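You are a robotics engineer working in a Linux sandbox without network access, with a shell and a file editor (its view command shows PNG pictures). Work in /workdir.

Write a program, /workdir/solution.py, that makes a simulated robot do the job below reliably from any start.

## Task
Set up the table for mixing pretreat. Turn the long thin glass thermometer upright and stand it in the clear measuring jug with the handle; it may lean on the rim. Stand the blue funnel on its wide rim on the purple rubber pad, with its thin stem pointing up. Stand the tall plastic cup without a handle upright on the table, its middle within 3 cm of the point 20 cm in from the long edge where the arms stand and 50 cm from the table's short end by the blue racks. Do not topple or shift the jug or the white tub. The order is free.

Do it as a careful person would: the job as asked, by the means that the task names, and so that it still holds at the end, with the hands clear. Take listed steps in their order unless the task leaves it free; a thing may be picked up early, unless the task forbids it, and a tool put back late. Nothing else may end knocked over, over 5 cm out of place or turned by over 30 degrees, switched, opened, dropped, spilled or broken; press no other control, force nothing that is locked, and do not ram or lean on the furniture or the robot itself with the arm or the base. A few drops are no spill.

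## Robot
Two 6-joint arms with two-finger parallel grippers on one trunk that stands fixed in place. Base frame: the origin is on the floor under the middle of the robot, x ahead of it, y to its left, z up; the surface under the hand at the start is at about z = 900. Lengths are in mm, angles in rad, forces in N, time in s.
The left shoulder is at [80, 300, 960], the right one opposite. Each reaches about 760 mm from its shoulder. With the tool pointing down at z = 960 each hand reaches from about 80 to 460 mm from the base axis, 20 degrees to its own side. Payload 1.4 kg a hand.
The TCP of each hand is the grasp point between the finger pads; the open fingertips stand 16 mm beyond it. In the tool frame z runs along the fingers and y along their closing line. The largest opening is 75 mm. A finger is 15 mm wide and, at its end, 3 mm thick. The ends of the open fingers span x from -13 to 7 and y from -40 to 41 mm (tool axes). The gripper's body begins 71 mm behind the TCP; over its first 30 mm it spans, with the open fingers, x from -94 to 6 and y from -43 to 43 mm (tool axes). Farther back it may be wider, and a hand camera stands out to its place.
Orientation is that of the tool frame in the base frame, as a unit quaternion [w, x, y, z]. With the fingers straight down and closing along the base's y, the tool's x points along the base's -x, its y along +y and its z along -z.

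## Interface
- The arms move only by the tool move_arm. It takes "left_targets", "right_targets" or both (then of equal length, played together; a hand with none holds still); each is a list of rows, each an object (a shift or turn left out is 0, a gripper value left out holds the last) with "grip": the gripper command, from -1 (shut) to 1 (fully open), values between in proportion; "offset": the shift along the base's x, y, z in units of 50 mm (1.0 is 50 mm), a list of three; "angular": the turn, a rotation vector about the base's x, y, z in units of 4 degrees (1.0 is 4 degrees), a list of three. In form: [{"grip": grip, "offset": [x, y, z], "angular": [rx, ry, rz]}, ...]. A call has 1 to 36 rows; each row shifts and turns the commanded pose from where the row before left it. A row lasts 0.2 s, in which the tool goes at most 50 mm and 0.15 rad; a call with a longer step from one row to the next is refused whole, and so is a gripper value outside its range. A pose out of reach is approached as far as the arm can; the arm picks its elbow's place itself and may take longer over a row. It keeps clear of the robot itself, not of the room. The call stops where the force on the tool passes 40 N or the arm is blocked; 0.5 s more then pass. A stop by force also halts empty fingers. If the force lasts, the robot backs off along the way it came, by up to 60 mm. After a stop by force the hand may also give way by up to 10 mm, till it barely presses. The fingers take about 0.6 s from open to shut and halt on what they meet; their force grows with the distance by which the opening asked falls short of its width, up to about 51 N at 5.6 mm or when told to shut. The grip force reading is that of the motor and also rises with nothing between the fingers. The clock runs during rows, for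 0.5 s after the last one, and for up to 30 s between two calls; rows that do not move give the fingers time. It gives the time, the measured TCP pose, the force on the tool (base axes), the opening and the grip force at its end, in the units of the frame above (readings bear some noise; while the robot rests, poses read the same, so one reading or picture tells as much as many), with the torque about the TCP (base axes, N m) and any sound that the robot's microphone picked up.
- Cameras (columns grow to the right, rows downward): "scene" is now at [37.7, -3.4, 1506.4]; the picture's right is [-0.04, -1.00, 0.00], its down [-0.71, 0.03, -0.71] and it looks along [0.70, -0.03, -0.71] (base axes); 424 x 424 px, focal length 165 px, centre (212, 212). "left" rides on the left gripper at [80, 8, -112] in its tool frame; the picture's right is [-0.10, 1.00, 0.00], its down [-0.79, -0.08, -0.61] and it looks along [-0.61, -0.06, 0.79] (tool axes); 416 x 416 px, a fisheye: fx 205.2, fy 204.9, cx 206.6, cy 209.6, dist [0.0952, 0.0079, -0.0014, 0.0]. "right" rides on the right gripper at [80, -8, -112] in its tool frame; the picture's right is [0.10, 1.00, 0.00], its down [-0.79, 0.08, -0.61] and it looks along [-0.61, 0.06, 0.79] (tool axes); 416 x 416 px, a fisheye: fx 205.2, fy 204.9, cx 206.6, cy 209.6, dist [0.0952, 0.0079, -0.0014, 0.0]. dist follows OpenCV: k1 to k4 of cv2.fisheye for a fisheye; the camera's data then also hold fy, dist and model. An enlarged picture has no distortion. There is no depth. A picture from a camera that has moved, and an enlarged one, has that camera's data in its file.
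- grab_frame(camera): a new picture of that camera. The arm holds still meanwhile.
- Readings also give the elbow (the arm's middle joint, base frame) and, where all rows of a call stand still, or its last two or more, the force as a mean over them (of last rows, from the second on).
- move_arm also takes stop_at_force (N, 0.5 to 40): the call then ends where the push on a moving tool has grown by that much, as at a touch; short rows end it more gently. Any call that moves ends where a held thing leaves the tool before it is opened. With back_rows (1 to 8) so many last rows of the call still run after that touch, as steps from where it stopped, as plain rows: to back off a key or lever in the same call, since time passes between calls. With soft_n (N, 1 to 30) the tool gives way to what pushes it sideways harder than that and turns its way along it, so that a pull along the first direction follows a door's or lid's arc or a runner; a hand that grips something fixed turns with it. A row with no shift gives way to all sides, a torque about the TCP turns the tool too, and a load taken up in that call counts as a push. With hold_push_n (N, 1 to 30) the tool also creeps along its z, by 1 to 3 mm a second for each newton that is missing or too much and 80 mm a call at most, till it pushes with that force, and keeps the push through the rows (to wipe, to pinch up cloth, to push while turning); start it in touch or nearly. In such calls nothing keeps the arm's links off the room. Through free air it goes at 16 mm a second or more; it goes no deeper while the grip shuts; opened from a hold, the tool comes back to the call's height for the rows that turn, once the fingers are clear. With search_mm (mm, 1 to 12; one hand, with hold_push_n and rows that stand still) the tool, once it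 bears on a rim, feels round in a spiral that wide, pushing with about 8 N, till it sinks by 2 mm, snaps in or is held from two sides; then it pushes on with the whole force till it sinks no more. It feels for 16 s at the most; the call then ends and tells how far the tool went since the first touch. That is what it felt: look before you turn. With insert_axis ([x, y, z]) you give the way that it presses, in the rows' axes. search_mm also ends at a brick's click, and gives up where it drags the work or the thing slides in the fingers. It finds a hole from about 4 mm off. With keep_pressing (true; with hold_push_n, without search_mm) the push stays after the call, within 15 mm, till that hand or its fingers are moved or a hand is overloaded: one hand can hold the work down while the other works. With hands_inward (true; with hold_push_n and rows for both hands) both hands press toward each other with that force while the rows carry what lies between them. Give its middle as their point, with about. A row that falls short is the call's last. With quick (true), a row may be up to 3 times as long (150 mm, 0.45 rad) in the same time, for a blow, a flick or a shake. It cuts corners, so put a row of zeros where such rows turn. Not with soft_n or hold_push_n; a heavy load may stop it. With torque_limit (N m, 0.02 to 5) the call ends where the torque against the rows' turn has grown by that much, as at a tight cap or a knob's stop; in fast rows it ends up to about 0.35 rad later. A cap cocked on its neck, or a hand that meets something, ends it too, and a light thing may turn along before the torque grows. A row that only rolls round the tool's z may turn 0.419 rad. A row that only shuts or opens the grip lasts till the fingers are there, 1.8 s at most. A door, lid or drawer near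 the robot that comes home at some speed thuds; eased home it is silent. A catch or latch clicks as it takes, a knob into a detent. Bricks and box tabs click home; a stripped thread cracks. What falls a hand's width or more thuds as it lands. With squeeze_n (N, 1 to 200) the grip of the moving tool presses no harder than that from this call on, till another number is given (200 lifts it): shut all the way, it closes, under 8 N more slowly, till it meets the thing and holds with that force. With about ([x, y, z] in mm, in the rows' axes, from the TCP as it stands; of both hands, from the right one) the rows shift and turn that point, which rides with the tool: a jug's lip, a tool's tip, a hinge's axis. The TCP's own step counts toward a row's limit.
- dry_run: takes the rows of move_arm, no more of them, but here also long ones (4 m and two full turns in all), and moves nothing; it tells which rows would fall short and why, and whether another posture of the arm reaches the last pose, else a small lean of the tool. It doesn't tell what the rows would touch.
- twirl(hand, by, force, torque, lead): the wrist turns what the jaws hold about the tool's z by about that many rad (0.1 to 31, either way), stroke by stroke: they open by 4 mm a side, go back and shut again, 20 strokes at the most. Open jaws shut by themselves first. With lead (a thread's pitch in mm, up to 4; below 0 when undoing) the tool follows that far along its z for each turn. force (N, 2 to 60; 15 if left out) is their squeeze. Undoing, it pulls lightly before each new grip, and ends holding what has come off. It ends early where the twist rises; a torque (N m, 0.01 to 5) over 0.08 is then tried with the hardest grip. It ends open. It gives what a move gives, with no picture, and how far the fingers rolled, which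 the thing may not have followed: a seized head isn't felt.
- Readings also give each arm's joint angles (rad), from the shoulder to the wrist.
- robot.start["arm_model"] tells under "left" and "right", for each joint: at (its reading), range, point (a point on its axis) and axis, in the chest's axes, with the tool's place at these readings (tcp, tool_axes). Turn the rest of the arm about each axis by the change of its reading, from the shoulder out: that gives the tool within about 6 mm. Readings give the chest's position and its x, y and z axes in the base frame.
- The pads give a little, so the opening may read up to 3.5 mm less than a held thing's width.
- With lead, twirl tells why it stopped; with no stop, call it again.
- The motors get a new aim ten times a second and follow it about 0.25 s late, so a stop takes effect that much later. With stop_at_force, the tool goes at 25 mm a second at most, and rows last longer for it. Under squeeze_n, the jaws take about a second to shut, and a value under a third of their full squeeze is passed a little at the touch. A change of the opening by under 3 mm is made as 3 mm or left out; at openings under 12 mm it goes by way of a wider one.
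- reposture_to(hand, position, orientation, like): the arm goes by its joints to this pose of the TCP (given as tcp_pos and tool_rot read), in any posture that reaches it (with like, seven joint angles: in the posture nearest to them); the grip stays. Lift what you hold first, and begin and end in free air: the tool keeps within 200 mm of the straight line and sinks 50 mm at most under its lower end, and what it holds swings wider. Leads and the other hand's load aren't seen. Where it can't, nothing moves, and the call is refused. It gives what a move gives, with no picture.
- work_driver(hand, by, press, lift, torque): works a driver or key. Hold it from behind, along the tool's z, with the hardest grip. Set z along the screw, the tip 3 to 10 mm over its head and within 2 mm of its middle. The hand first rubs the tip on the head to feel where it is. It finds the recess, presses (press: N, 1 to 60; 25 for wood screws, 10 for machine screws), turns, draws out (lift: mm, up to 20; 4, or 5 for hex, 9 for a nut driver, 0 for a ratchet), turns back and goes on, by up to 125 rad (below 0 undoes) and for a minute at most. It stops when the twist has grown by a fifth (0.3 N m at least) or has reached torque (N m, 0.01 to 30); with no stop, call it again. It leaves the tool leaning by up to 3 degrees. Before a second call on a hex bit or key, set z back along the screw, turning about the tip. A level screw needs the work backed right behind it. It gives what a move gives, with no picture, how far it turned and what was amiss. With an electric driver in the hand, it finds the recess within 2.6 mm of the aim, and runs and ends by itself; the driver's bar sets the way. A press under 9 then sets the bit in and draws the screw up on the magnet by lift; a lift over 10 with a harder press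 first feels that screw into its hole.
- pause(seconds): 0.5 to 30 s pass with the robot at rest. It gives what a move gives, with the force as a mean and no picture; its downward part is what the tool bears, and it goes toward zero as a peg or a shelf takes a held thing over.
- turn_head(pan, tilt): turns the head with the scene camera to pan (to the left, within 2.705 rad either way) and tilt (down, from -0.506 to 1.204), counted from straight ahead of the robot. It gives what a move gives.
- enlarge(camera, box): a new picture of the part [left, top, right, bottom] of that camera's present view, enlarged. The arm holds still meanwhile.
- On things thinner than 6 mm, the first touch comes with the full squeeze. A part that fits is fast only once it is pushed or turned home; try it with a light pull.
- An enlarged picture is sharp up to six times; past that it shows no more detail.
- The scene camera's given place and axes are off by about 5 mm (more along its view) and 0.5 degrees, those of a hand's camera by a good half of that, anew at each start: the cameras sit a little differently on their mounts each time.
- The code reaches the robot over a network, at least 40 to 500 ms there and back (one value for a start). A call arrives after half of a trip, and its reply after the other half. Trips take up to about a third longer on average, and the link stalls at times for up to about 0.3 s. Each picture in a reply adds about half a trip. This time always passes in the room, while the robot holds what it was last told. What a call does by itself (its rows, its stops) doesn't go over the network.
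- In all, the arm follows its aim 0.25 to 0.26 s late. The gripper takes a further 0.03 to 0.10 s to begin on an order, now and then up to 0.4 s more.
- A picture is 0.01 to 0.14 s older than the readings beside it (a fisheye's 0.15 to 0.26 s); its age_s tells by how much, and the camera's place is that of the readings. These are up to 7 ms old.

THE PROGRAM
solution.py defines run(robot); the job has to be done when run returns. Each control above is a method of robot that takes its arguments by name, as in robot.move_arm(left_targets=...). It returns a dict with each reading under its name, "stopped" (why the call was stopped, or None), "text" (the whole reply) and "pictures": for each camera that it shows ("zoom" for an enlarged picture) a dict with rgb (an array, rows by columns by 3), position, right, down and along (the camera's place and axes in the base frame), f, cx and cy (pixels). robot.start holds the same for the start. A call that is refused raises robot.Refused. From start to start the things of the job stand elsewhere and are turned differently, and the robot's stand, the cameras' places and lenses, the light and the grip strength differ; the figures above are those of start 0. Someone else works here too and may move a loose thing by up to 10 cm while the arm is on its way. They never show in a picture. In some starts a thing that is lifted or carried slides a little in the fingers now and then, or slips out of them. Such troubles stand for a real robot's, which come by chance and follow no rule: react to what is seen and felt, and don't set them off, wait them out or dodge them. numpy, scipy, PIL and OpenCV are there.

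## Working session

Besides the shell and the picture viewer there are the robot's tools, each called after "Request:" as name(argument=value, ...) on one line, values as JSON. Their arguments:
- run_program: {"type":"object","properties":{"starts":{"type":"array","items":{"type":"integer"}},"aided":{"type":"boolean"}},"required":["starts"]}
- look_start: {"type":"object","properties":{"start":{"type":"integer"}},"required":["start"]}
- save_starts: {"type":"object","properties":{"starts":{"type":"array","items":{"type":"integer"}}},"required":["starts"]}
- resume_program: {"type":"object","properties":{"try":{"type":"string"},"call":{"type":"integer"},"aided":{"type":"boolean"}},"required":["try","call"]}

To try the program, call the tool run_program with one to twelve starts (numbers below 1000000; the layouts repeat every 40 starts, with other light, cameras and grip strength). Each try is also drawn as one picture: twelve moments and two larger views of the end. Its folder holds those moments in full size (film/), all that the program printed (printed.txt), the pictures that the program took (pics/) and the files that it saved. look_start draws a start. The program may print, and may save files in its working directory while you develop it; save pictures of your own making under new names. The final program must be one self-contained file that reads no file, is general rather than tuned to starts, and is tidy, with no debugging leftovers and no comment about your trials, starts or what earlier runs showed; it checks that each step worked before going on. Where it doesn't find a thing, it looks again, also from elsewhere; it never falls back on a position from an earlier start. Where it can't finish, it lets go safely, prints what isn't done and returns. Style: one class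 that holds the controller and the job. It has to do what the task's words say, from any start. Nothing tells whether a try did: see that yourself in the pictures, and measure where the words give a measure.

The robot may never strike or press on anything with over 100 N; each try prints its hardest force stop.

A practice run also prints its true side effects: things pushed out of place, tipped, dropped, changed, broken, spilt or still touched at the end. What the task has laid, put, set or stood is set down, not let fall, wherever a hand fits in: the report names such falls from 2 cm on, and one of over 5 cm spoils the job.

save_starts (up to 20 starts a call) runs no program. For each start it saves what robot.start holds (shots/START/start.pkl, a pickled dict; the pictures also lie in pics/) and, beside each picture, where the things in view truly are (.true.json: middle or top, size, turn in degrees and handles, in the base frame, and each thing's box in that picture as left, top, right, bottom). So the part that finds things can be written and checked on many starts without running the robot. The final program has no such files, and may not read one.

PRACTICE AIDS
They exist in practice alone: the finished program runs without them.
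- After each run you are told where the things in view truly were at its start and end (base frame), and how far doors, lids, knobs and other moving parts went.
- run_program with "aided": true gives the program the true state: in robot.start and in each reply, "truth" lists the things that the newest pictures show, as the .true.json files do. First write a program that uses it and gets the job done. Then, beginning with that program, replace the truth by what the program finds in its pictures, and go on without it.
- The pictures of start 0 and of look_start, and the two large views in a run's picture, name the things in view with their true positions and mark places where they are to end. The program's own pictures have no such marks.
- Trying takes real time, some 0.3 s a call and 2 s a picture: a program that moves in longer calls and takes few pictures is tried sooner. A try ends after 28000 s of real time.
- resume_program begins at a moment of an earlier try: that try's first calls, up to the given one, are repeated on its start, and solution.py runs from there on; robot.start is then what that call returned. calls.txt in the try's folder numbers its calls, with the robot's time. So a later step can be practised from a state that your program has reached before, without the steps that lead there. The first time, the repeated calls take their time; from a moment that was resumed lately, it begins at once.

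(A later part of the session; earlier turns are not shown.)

Request:
run_program(starts=[6243,6244,6245,6246,6247,6248,6249,6250,6251,6252])

```text
start 6243: the program ran to its end; ended at 242 s after 129 calls; force stops 0; side effects: none; picture: runs/100_start6243/film.png
truly, at the start (base frame, mm): lab thermometer middle [425.0, 23.0, 905.0], turned 78.0 degrees; measuring jug middle [374.0, -219.0, 972.0], turned 7.0 degrees; funnel middle [583.0, 103.0, 962.0], turned 93.0 degrees; rubber pad middle [425.0, 329.0, 906.0], turned -111.0 degrees; plastic cup middle [669.0, 311.0, 970.0], turned -103.0 degrees; white table far end top [680.0, 80.0, 900.0], turned 0.0 degrees; white ink tub middle [803.0, 178.0, 954.0], turned 50.0 degrees; sleeve hoop middle [427.0, -504.0, 989.0], turned -16.0 degrees; sleeve hoop middle [443.0, -510.0, 974.0], turned 0.0 degrees; bar clamp middle [322.0, -704.0, 791.0], turned 0.0 degrees; sleeve platen middle [473.0, -709.0, 941.0], turned 0.0 degrees; clamp jaw middle [259.0, -704.0, 774.0], slid to 0.5 (shut 0.0, open -105.0)
truly, at the end (base frame, mm): lab thermometer middle [324.0, -184.0, 1053.0], turned 133.0 degrees; measuring jug middle [375.0, -219.0, 972.0], turned 7.0 degrees; funnel middle [415.0, 332.0, 974.0], turned 114.0 degrees; rubber pad middle [425.0, 329.0, 906.0], turned -111.0 degrees; plastic cup middle [498.0, 96.0, 970.0], turned -126.0 degrees; white table far end top [680.0, 80.0, 900.0], turned 0.0 degrees; white ink tub middle [803.0, 178.0, 954.0], turned 50.0 degrees; bar clamp middle [322.0, -704.0, 791.0], turned 0.0 degrees; sleeve hoop middle [427.0, -504.0, 989.0], turned -16.0 degrees; sleeve hoop middle [443.0, -510.0, 974.0], turned 0.0 degrees
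truly, parts that move: clamp jaw slides from 0 (shut) to -105 (open) mm: 0.5 at the start, 0.5 to 0.5 on the way, 0.5 at the end
The table is set.

start 6244: the program ran to its end; ended at 199 s after 122 calls; force stops 0; side effects: none; picture: runs/100_start6244/film.png
truly, at the start (base frame, mm): lab thermometer middle [401.0, 24.0, 905.0], turned -41.0 degrees; measuring jug middle [418.0, -301.0, 972.0], turned 174.0 degrees; funnel middle [724.0, 66.0, 962.0], turned -31.0 degrees; rubber pad middle [550.0, 225.0, 906.0], turned -104.0 degrees; plastic cup middle [717.0, 353.0, 970.0], turned -21.0 degrees; white table far end top [680.0, -20.0, 900.0], turned 0.0 degrees; white ink tub middle [800.0, 221.0, 954.0], turned 170.0 degrees; sleeve hoop middle [427.0, -604.0, 989.0], turned -16.0 degrees; sleeve hoop middle [443.0, -610.0, 974.0], turned 0.0 degrees; bar clamp middle [322.0, -804.0, 791.0], turned 0.0 degrees; sleeve platen middle [473.0, -809.0, 941.0], turned 0.0 degrees
truly, at the end (base frame, mm): lab thermometer middle [394.0, -336.0, 1053.0], turned -136.0 degrees; measuring jug middle [418.0, -301.0, 972.0], turned 174.0 degrees; funnel middle [557.0, 218.0, 974.0], turned -21.0 degrees; rubber pad middle [550.0, 225.0, 906.0], turned -104.0 degrees; plastic cup middle [499.0, -4.0, 970.0], turned -59.0 degrees; white table far end top [680.0, -20.0, 900.0], turned 0.0 degrees; white ink tub middle [800.0, 221.0, 954.0], turned 170.0 degrees; sleeve hoop middle [427.0, -604.0, 989.0], turned -16.0 degrees; sleeve hoop middle [443.0, -610.0, 974.0], turned 0.0 degrees; bar clamp middle [322.0, -804.0, 791.0], turned 0.0 degrees
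The table is set.

start 6245: the program ran to its end; ended at 325 s after 154 calls; force stops 0; side effects: none; picture: runs/100_start6245/film.png
truly, at the start (base frame, mm): lab thermometer middle [418.0, -108.0, 905.0], turned 126.0 degrees; measuring jug middle [482.0, -472.0, 972.0], turned -61.0 degrees; funnel middle [616.0, -36.0, 962.0], turned 59.0 degrees; rubber pad middle [471.0, 150.0, 906.0], turned -93.0 degrees; plastic cup middle [651.0, 136.0, 970.0], turned -76.0 degrees; white table far end top [730.0, -270.0, 900.0], turned 0.0 degrees; white ink tub middle [823.0, 131.0, 954.0], turned -24.0 degrees
truly, at the end (base frame, mm): lab thermometer middle [438.0, -495.0, 1051.0], turned -133.0 degrees; measuring jug middle [482.0, -472.0, 972.0], turned -61.0 degrees; funnel middle [468.0, 158.0, 974.0], turned 69.0 degrees; rubber pad middle [471.0, 150.0, 906.0], turned -93.0 degrees; plastic cup middle [545.0, -247.0, 970.0], turned -114.0 degrees; white ink tub middle [823.0, 131.0, 954.0], turned -24.0 degrees
Moving the rod: the right hand does not see the rod where it was
The table is set.

start 6246: the program ran to its end; ended at 329 s after 193 calls; force stops 0; side effects: none; picture: runs/100_start6246/film.png
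truly, at the start (base frame, mm): lab thermometer middle [596.0, -27.0, 905.0], turned 74.0 degrees; measuring jug middle [588.0, -383.0, 972.0], turned 30.0 degrees; funnel middle [749.0, -37.0, 962.0], turned -91.0 degrees; rubber pad middle [523.0, 258.0, 906.0], turned -151.0 degrees; plastic cup middle [692.0, 328.0, 970.0], turned -132.0 degrees; white table far end top [830.0, -70.0, 900.0], turned 0.0 degrees; white ink tub middle [991.0, 206.0, 954.0], turned 52.0 degrees; sleeve hoop middle [577.0, -654.0, 989.0], turned -16.0 degrees; sleeve hoop middle [593.0, -660.0, 974.0], turned 0.0 degrees
truly, at the end (base frame, mm): lab thermometer middle [533.0, -359.0, 1053.0], turned 156.0 degrees; measuring jug middle [588.0, -383.0, 972.0], turned 30.0 degrees; funnel middle [521.0, 252.0, 974.0], turned -71.0 degrees; rubber pad middle [523.0, 258.0, 906.0], turned -151.0 degrees; plastic cup middle [661.0, -48.0, 970.0], turned -159.0 degrees; white table far end top [830.0, -70.0, 900.0], turned 0.0 degrees; white ink tub middle [991.0, 206.0, 954.0], turned 52.0 degrees
The table is set.

start 6247: the program ran to its end; ended at 291 s after 143 calls; force stops 0; side effects: none; picture: runs/100_start6247/film.png
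truly, at the start (base frame, mm): lab thermometer middle [446.0, 36.0, 905.0], turned 100.0 degrees; measuring jug middle [456.0, -291.0, 972.0], turned 15.0 degrees; funnel middle [656.0, -71.0, 962.0], turned 132.0 degrees; rubber pad middle [453.0, 295.0, 906.0], turned -178.0 degrees; plastic cup middle [612.0, 260.0, 970.0], turned -65.0 degrees; white table far end top [730.0, 30.0, 900.0], turned 0.0 degrees; white ink tub middle [846.0, 202.0, 954.0], turned -139.0 degrees; sleeve hoop middle [477.0, -554.0, 989.0], turned -16.0 degrees; sleeve hoop middle [493.0, -560.0, 974.0], turned 0.0 degrees; bar clamp middle [372.0, -754.0, 791.0], turned 0.0 degrees; clamp jaw middle [309.0, -754.0, 774.0], slid to 0.5 (shut 0.0, open -105.0); clamp trigger middle [237.0, -754.0, 691.0], turned to -0.0 degrees (shut 0.0, open 24.0); sleeve platen middle [523.0, -759.0, 941.0], turned 0.0 degrees
truly, at the end (base frame, mm): lab thermometer middle [381.0, -312.0, 1050.0], turned -144.0 degrees; measuring jug middle [456.0, -291.0, 972.0], turned 15.0 degrees; funnel middle [448.0, 295.0, 974.0], turned 162.0 degrees; rubber pad middle [453.0, 295.0, 906.0], turned -179.0 degrees; plastic cup middle [551.0, 45.0, 970.0], turned -95.0 degrees; white table far end top [730.0, 30.0, 900.0], turned 0.0 degrees; white ink tub middle [846.0, 202.0, 954.0], turned -139.0 degrees; bar clamp middle [372.0, -754.0, 791.0], turned 0.0 degrees; sleeve hoop middle [477.0, -554.0, 989.0], turned -16.0 degrees
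truly, parts that move: clamp jaw slides from 0 (shut) to -105 (open) mm: 0.5 at the start, 0.5 to 0.5 on the way, 0.5 at the end; clamp trigger turns from 0 (shut) to 24 (open) degrees: -0 at the start, -0 to -0 on the way, -0 at the end
The table is set.

start 6248: the program ran to its end; ended at 228 s after 115 calls; force stops 0; side effects: none; picture: runs/100_start6248/film.png
truly, at the start (base frame, mm): lab thermometer middle [436.0, 44.0, 905.0], turned -96.0 degrees; measuring jug middle [476.0, -279.0, 972.0], turned 24.0 degrees; funnel middle [592.0, 67.0, 962.0], turned -132.0 degrees; rubber pad middle [468.0, 299.0, 906.0], turned -88.0 degrees; plastic cup middle [691.0, 306.0, 970.0], turned -5.0 degrees; white table far end top [680.0, -20.0, 900.0], turned 0.0 degrees; white ink tub middle [826.0, 200.0, 954.0], turned 177.0 degrees; sleeve hoop middle [427.0, -604.0, 989.0], turned -16.0 degrees; sleeve hoop middle [443.0, -610.0, 974.0], turned 0.0 degrees; bar clamp middle [322.0, -804.0, 791.0], turned 0.0 degrees; sleeve platen middle [473.0, -809.0, 941.0], turned 0.0 degrees
truly, at the end (base frame, mm): lab thermometer middle [427.0, -248.0, 1053.0], turned 135.0 degrees; measuring jug middle [476.0, -279.0, 972.0], turned 24.0 degrees; funnel middle [468.0, 283.0, 974.0], turned -107.0 degrees; rubber pad middle [468.0, 299.0, 906.0], turned -88.0 degrees; plastic cup middle [511.0, 3.0, 970.0], turned -48.0 degrees; white table far end top [680.0, -20.0, 900.0], turned 0.0 degrees; white ink tub middle [826.0, 200.0, 954.0], turned 177.0 degrees; sleeve hoop middle [427.0, -604.0, 989.0], turned -16.0 degrees; bar clamp middle [322.0, -804.0, 791.0], turned 0.0 degrees; sleeve hoop middle [443.0, -610.0, 974.0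], turned 0.0 degrees
The table is set.

start 6249: the program ran to its end; ended at 336 s after 142 calls; force stops 0; side effects: none; picture: runs/100_start6249/film.png
truly, at the start (base frame, mm): lab thermometer middle [470.0, 1.0, 905.0], turned -102.0 degrees; measuring jug middle [481.0, -322.0, 972.0], turned -30.0 degrees; funnel middle [599.0, 7.0, 962.0], turned 96.0 degrees; rubber pad middle [501.0, 227.0, 906.0], turned 18.0 degrees; plastic cup middle [715.0, 173.0, 970.0], turned -13.0 degrees; white table far end top [730.0, -170.0, 900.0], turned 0.0 degrees; white ink tub middle [933.0, 44.0, 954.0], turned 141.0 degrees
truly, at the end (base frame, mm): lab thermometer middle [415.0, -316.0, 1053.0], turned -176.0 degrees; measuring jug middle [481.0, -322.0, 972.0], turned -29.0 degrees; funnel middle [494.0, 230.0, 974.0], turned 120.0 degrees; rubber pad middle [501.0, 227.0, 906.0], turned 18.0 degrees; plastic cup middle [564.0, -151.0, 970.0], turned -58.0 degrees; white table far end top [730.0, -170.0, 900.0], turned 0.0 degrees; white ink tub middle [933.0, 44.0, 954.0], turned 141.0 degrees
The table is set.

start 6250: the program ran to its end; ended at 298 s after 143 calls; force stops 0; side effects: none; picture: runs/100_start6250/film.png
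truly, at the start (base frame, mm): lab thermometer middle [523.0, -5.0, 905.0], turned -102.0 degrees; measuring jug middle [549.0, -348.0, 972.0], turned 50.0 degrees; funnel middle [680.0, 41.0, 962.0], turned -13.0 degrees; rubber pad middle [542.0, 270.0, 906.0], turned 46.0 degrees; plastic cup middle [697.0, 187.0, 970.0], turned -107.0 degrees; white table far end top [830.0, -70.0, 900.0], turned 0.0 degrees; white ink tub middle [955.0, 176.0, 954.0], turned 102.0 degrees
truly, at the end (base frame, mm): lab thermometer middle [505.0, -377.0, 1028.0], turned -163.0 degrees; measuring jug middle [549.0, -348.0, 972.0], turned 50.0 degrees; funnel middle [551.0, 267.0, 974.0], turned 10.0 degrees; rubber pad middle [542.0, 270.0, 906.0], turned 46.0 degrees; plastic cup middle [647.0, -56.0, 970.0], turned -141.0 degrees; white ink tub middle [955.0, 176.0, 954.0], turned 102.0 degrees
Moving the rod: the right arm stopped: stopped in row 1 (right hand): the held thing left the tool; the commanded pose is now the measured one
The table is set.

start 6251: the program ran to its end; ended at 289 s after 159 calls; force stops 0; side effects: none; picture: runs/100_start6251/film.png
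truly, at the start (base frame, mm): lab thermometer middle [431.0, 5.0, 905.0], turned 88.0 degrees; measuring jug middle [377.0, -337.0, 972.0], turned 18.0 degrees; funnel middle [597.0, -20.0, 962.0], turned 96.0 degrees; rubber pad middle [397.0, 258.0, 906.0], turned 79.0 degrees; plastic cup middle [643.0, 285.0, 970.0], turned -94.0 degrees; white table far end top [680.0, -20.0, 900.0], turned 0.0 degrees; white ink tub middle [687.0, 140.0, 954.0], turned 62.0 degrees; sleeve hoop middle [427.0, -604.0, 989.0], turned -16.0 degrees; sleeve hoop middle [443.0, -610.0, 974.0], turned 0.0 degrees; bar clamp middle [322.0, -804.0, 791.0], turned 0.0 degrees; sleeve platen middle [473.0, -809.0, 941.0], turned 0.0 degrees
truly, at the end (base frame, mm): lab thermometer middle [398.0, -381.0, 1053.0], turned -51.0 degrees; measuring jug middle [377.0, -337.0, 972.0], turned 18.0 degrees; funnel middle [392.0, 257.0, 974.0], turned 123.0 degrees; rubber pad middle [397.0, 258.0, 906.0], turned 79.0 degrees; plastic cup middle [506.0, -13.0, 970.0], turned -123.0 degrees; white ink tub middle [687.0, 140.0, 954.0], turned 62.0 degrees; sleeve hoop middle [427.0, -604.0, 989.0], turned -16.0 degrees; bar clamp middle [322.0, -804.0, 791.0], turned 0.0 degrees; sleeve hoop middle [443.0, -610.0, 974.0], turned 0.0 degrees
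truly, parts that move: second cuff lock turns from 0 (shut) to 100 (open) degrees: -1 at the start, -1 to -1 on the way, -1 at the end
Moving the rod: the right hand does not see the rod where it was
The table is set.

start 6252: the program ran to its end; ended at 288 s after 144 calls; force stops 0; side effects: none; picture: runs/100_start6252/film.png
truly, at the start (base frame, mm): lab thermometer middle [422.0, -136.0, 905.0], turned -40.0 degrees; measuring jug middle [415.0, -332.0, 972.0], turned -178.0 degrees; funnel middle [721.0, -90.0, 962.0], turned -22.0 degrees; rubber pad middle [381.0, 121.0, 906.0], turned 3.0 degrees; plastic cup middle [620.0, 261.0, 970.0], turned -94.0 degrees; white table far end top [680.0, -20.0, 900.0], turned 0.0 degrees; white ink tub middle [815.0, 134.0, 954.0], turned -163.0 degrees; sleeve hoop middle [427.0, -604.0, 989.0], turned -16.0 degrees; sleeve hoop middle [443.0, -610.0, 974.0], turned 0.0 degrees; bar clamp middle [322.0, -804.0, 791.0], turned 0.0 degrees; sleeve platen middle [473.0, -809.0, 941.0], turned 0.0 degrees
truly, at the end (base frame, mm): lab thermometer middle [392.0, -296.0, 1053.0], turned 134.0 degrees; measuring jug middle [415.0, -332.0, 972.0], turned -178.0 degrees; funnel middle [384.0, 122.0, 974.0], turned 13.0 degrees; rubber pad middle [381.0, 121.0, 906.0], turned 3.0 degrees; plastic cup middle [500.0, -16.0, 970.0], turned -121.0 degrees; white ink tub middle [815.0, 134.0, 954.0], turned -163.0 degrees; sleeve hoop middle [427.0, -604.0, 989.0], turned -16.0 degrees; bar clamp middle [322.0, -804.0, 791.0], turned 0.0 degrees; sleeve hoop middle [443.0, -610.0, 974.0], turned 0.0 degrees
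The table is set.
```

```bash
cd /workdir && cmp solution.py clean_097.py && cmp solution.py runs/100_start6252/solution.py && cmp solution.py runs/097_start6213/solution.py && echo "tested file in place"; grep -v "The table is set" runs/{097,098,099,100}_*/printed.txt | sed 's/stopped in row.*hand): //; s/; the commanded.*//; s#runs/[0-9]*_##; s#/printed.txt##'; grep -l "The table is set" runs/{097,098,099,100}_*/printed.txt | wc -l
```

```text
tested file in place
start6218:Moving the rod: the left arm stopped: the held thing left the tool
start6221:Moving the rod: the left hand has no room for a grip
start6224:Moving the rod: the right hand does not see the rod where it was
start6224:Moving the rod: the right arm stopped: the held thing left the tool
start6224:Moving the rod: the right arm stopped: the held thing left the tool
start6228:Moving the rod: the right hand does not see the rod where it was
start6229:Moving the funnel: no clear way for the left arm
start6229:Moving the funnel: no clear way for the left arm
start6232:Moving the rod: the right hand does not see the rod where it was
start6232:Moving the rod: the right arm stopped: the held thing left the tool
start6233:Drawing the cup nearer: the left hand does not see the cup where it was
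start6234:Moving the rod: the right hand does not see the rod where it was
start6234:Moving the rod: the right arm stopped: the held thing left the tool
start6245:Moving the rod: the right hand does not see the rod where it was
start6250:Moving the rod: the right arm stopped: the held thing left the tool
start6251:Moving the rod: the right hand does not see the rod where it was
40
```

View /workdir/runs/100_start6250/film.png

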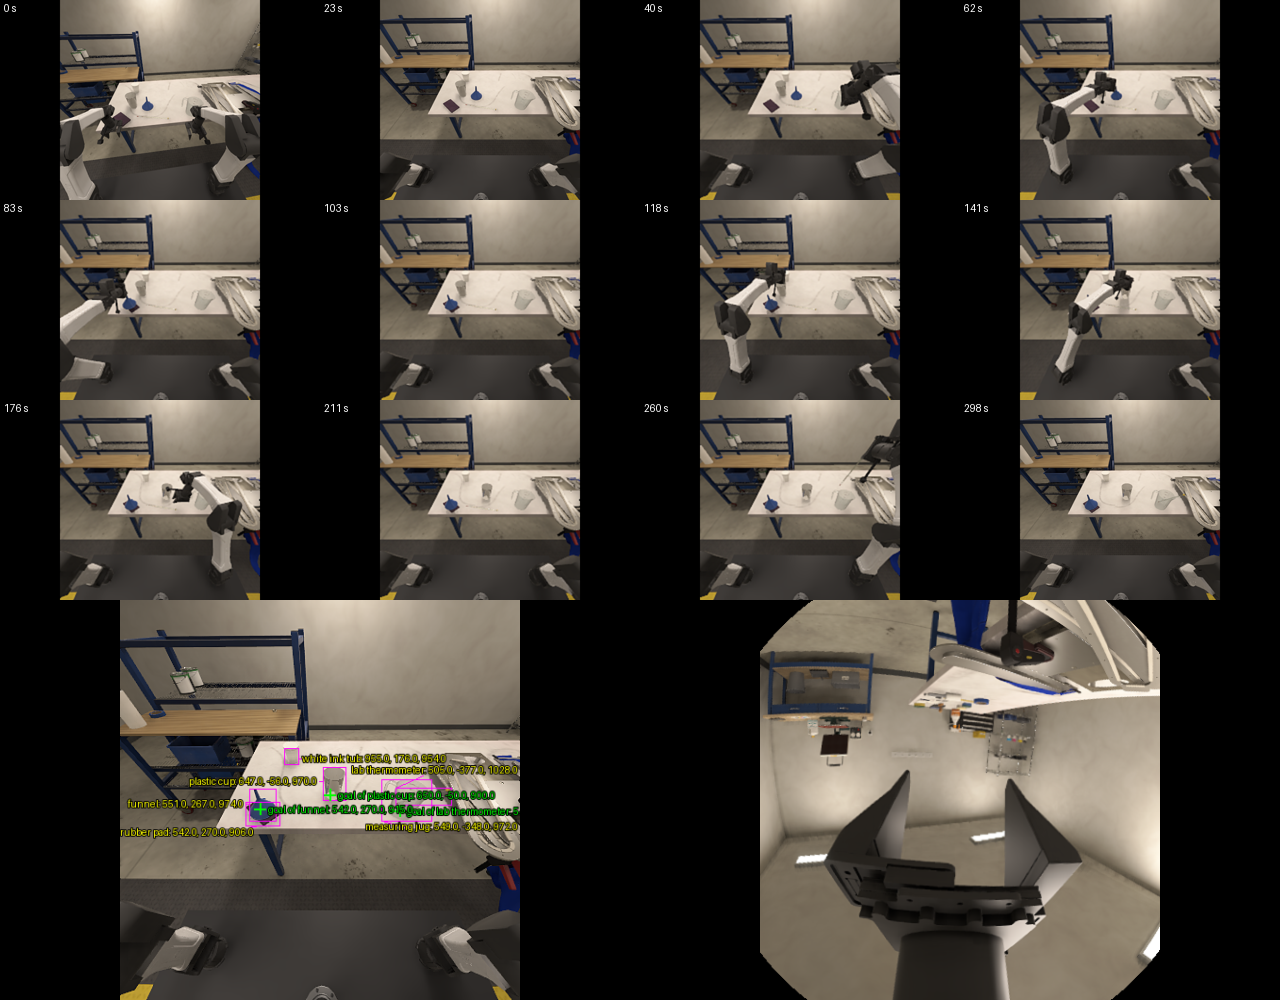

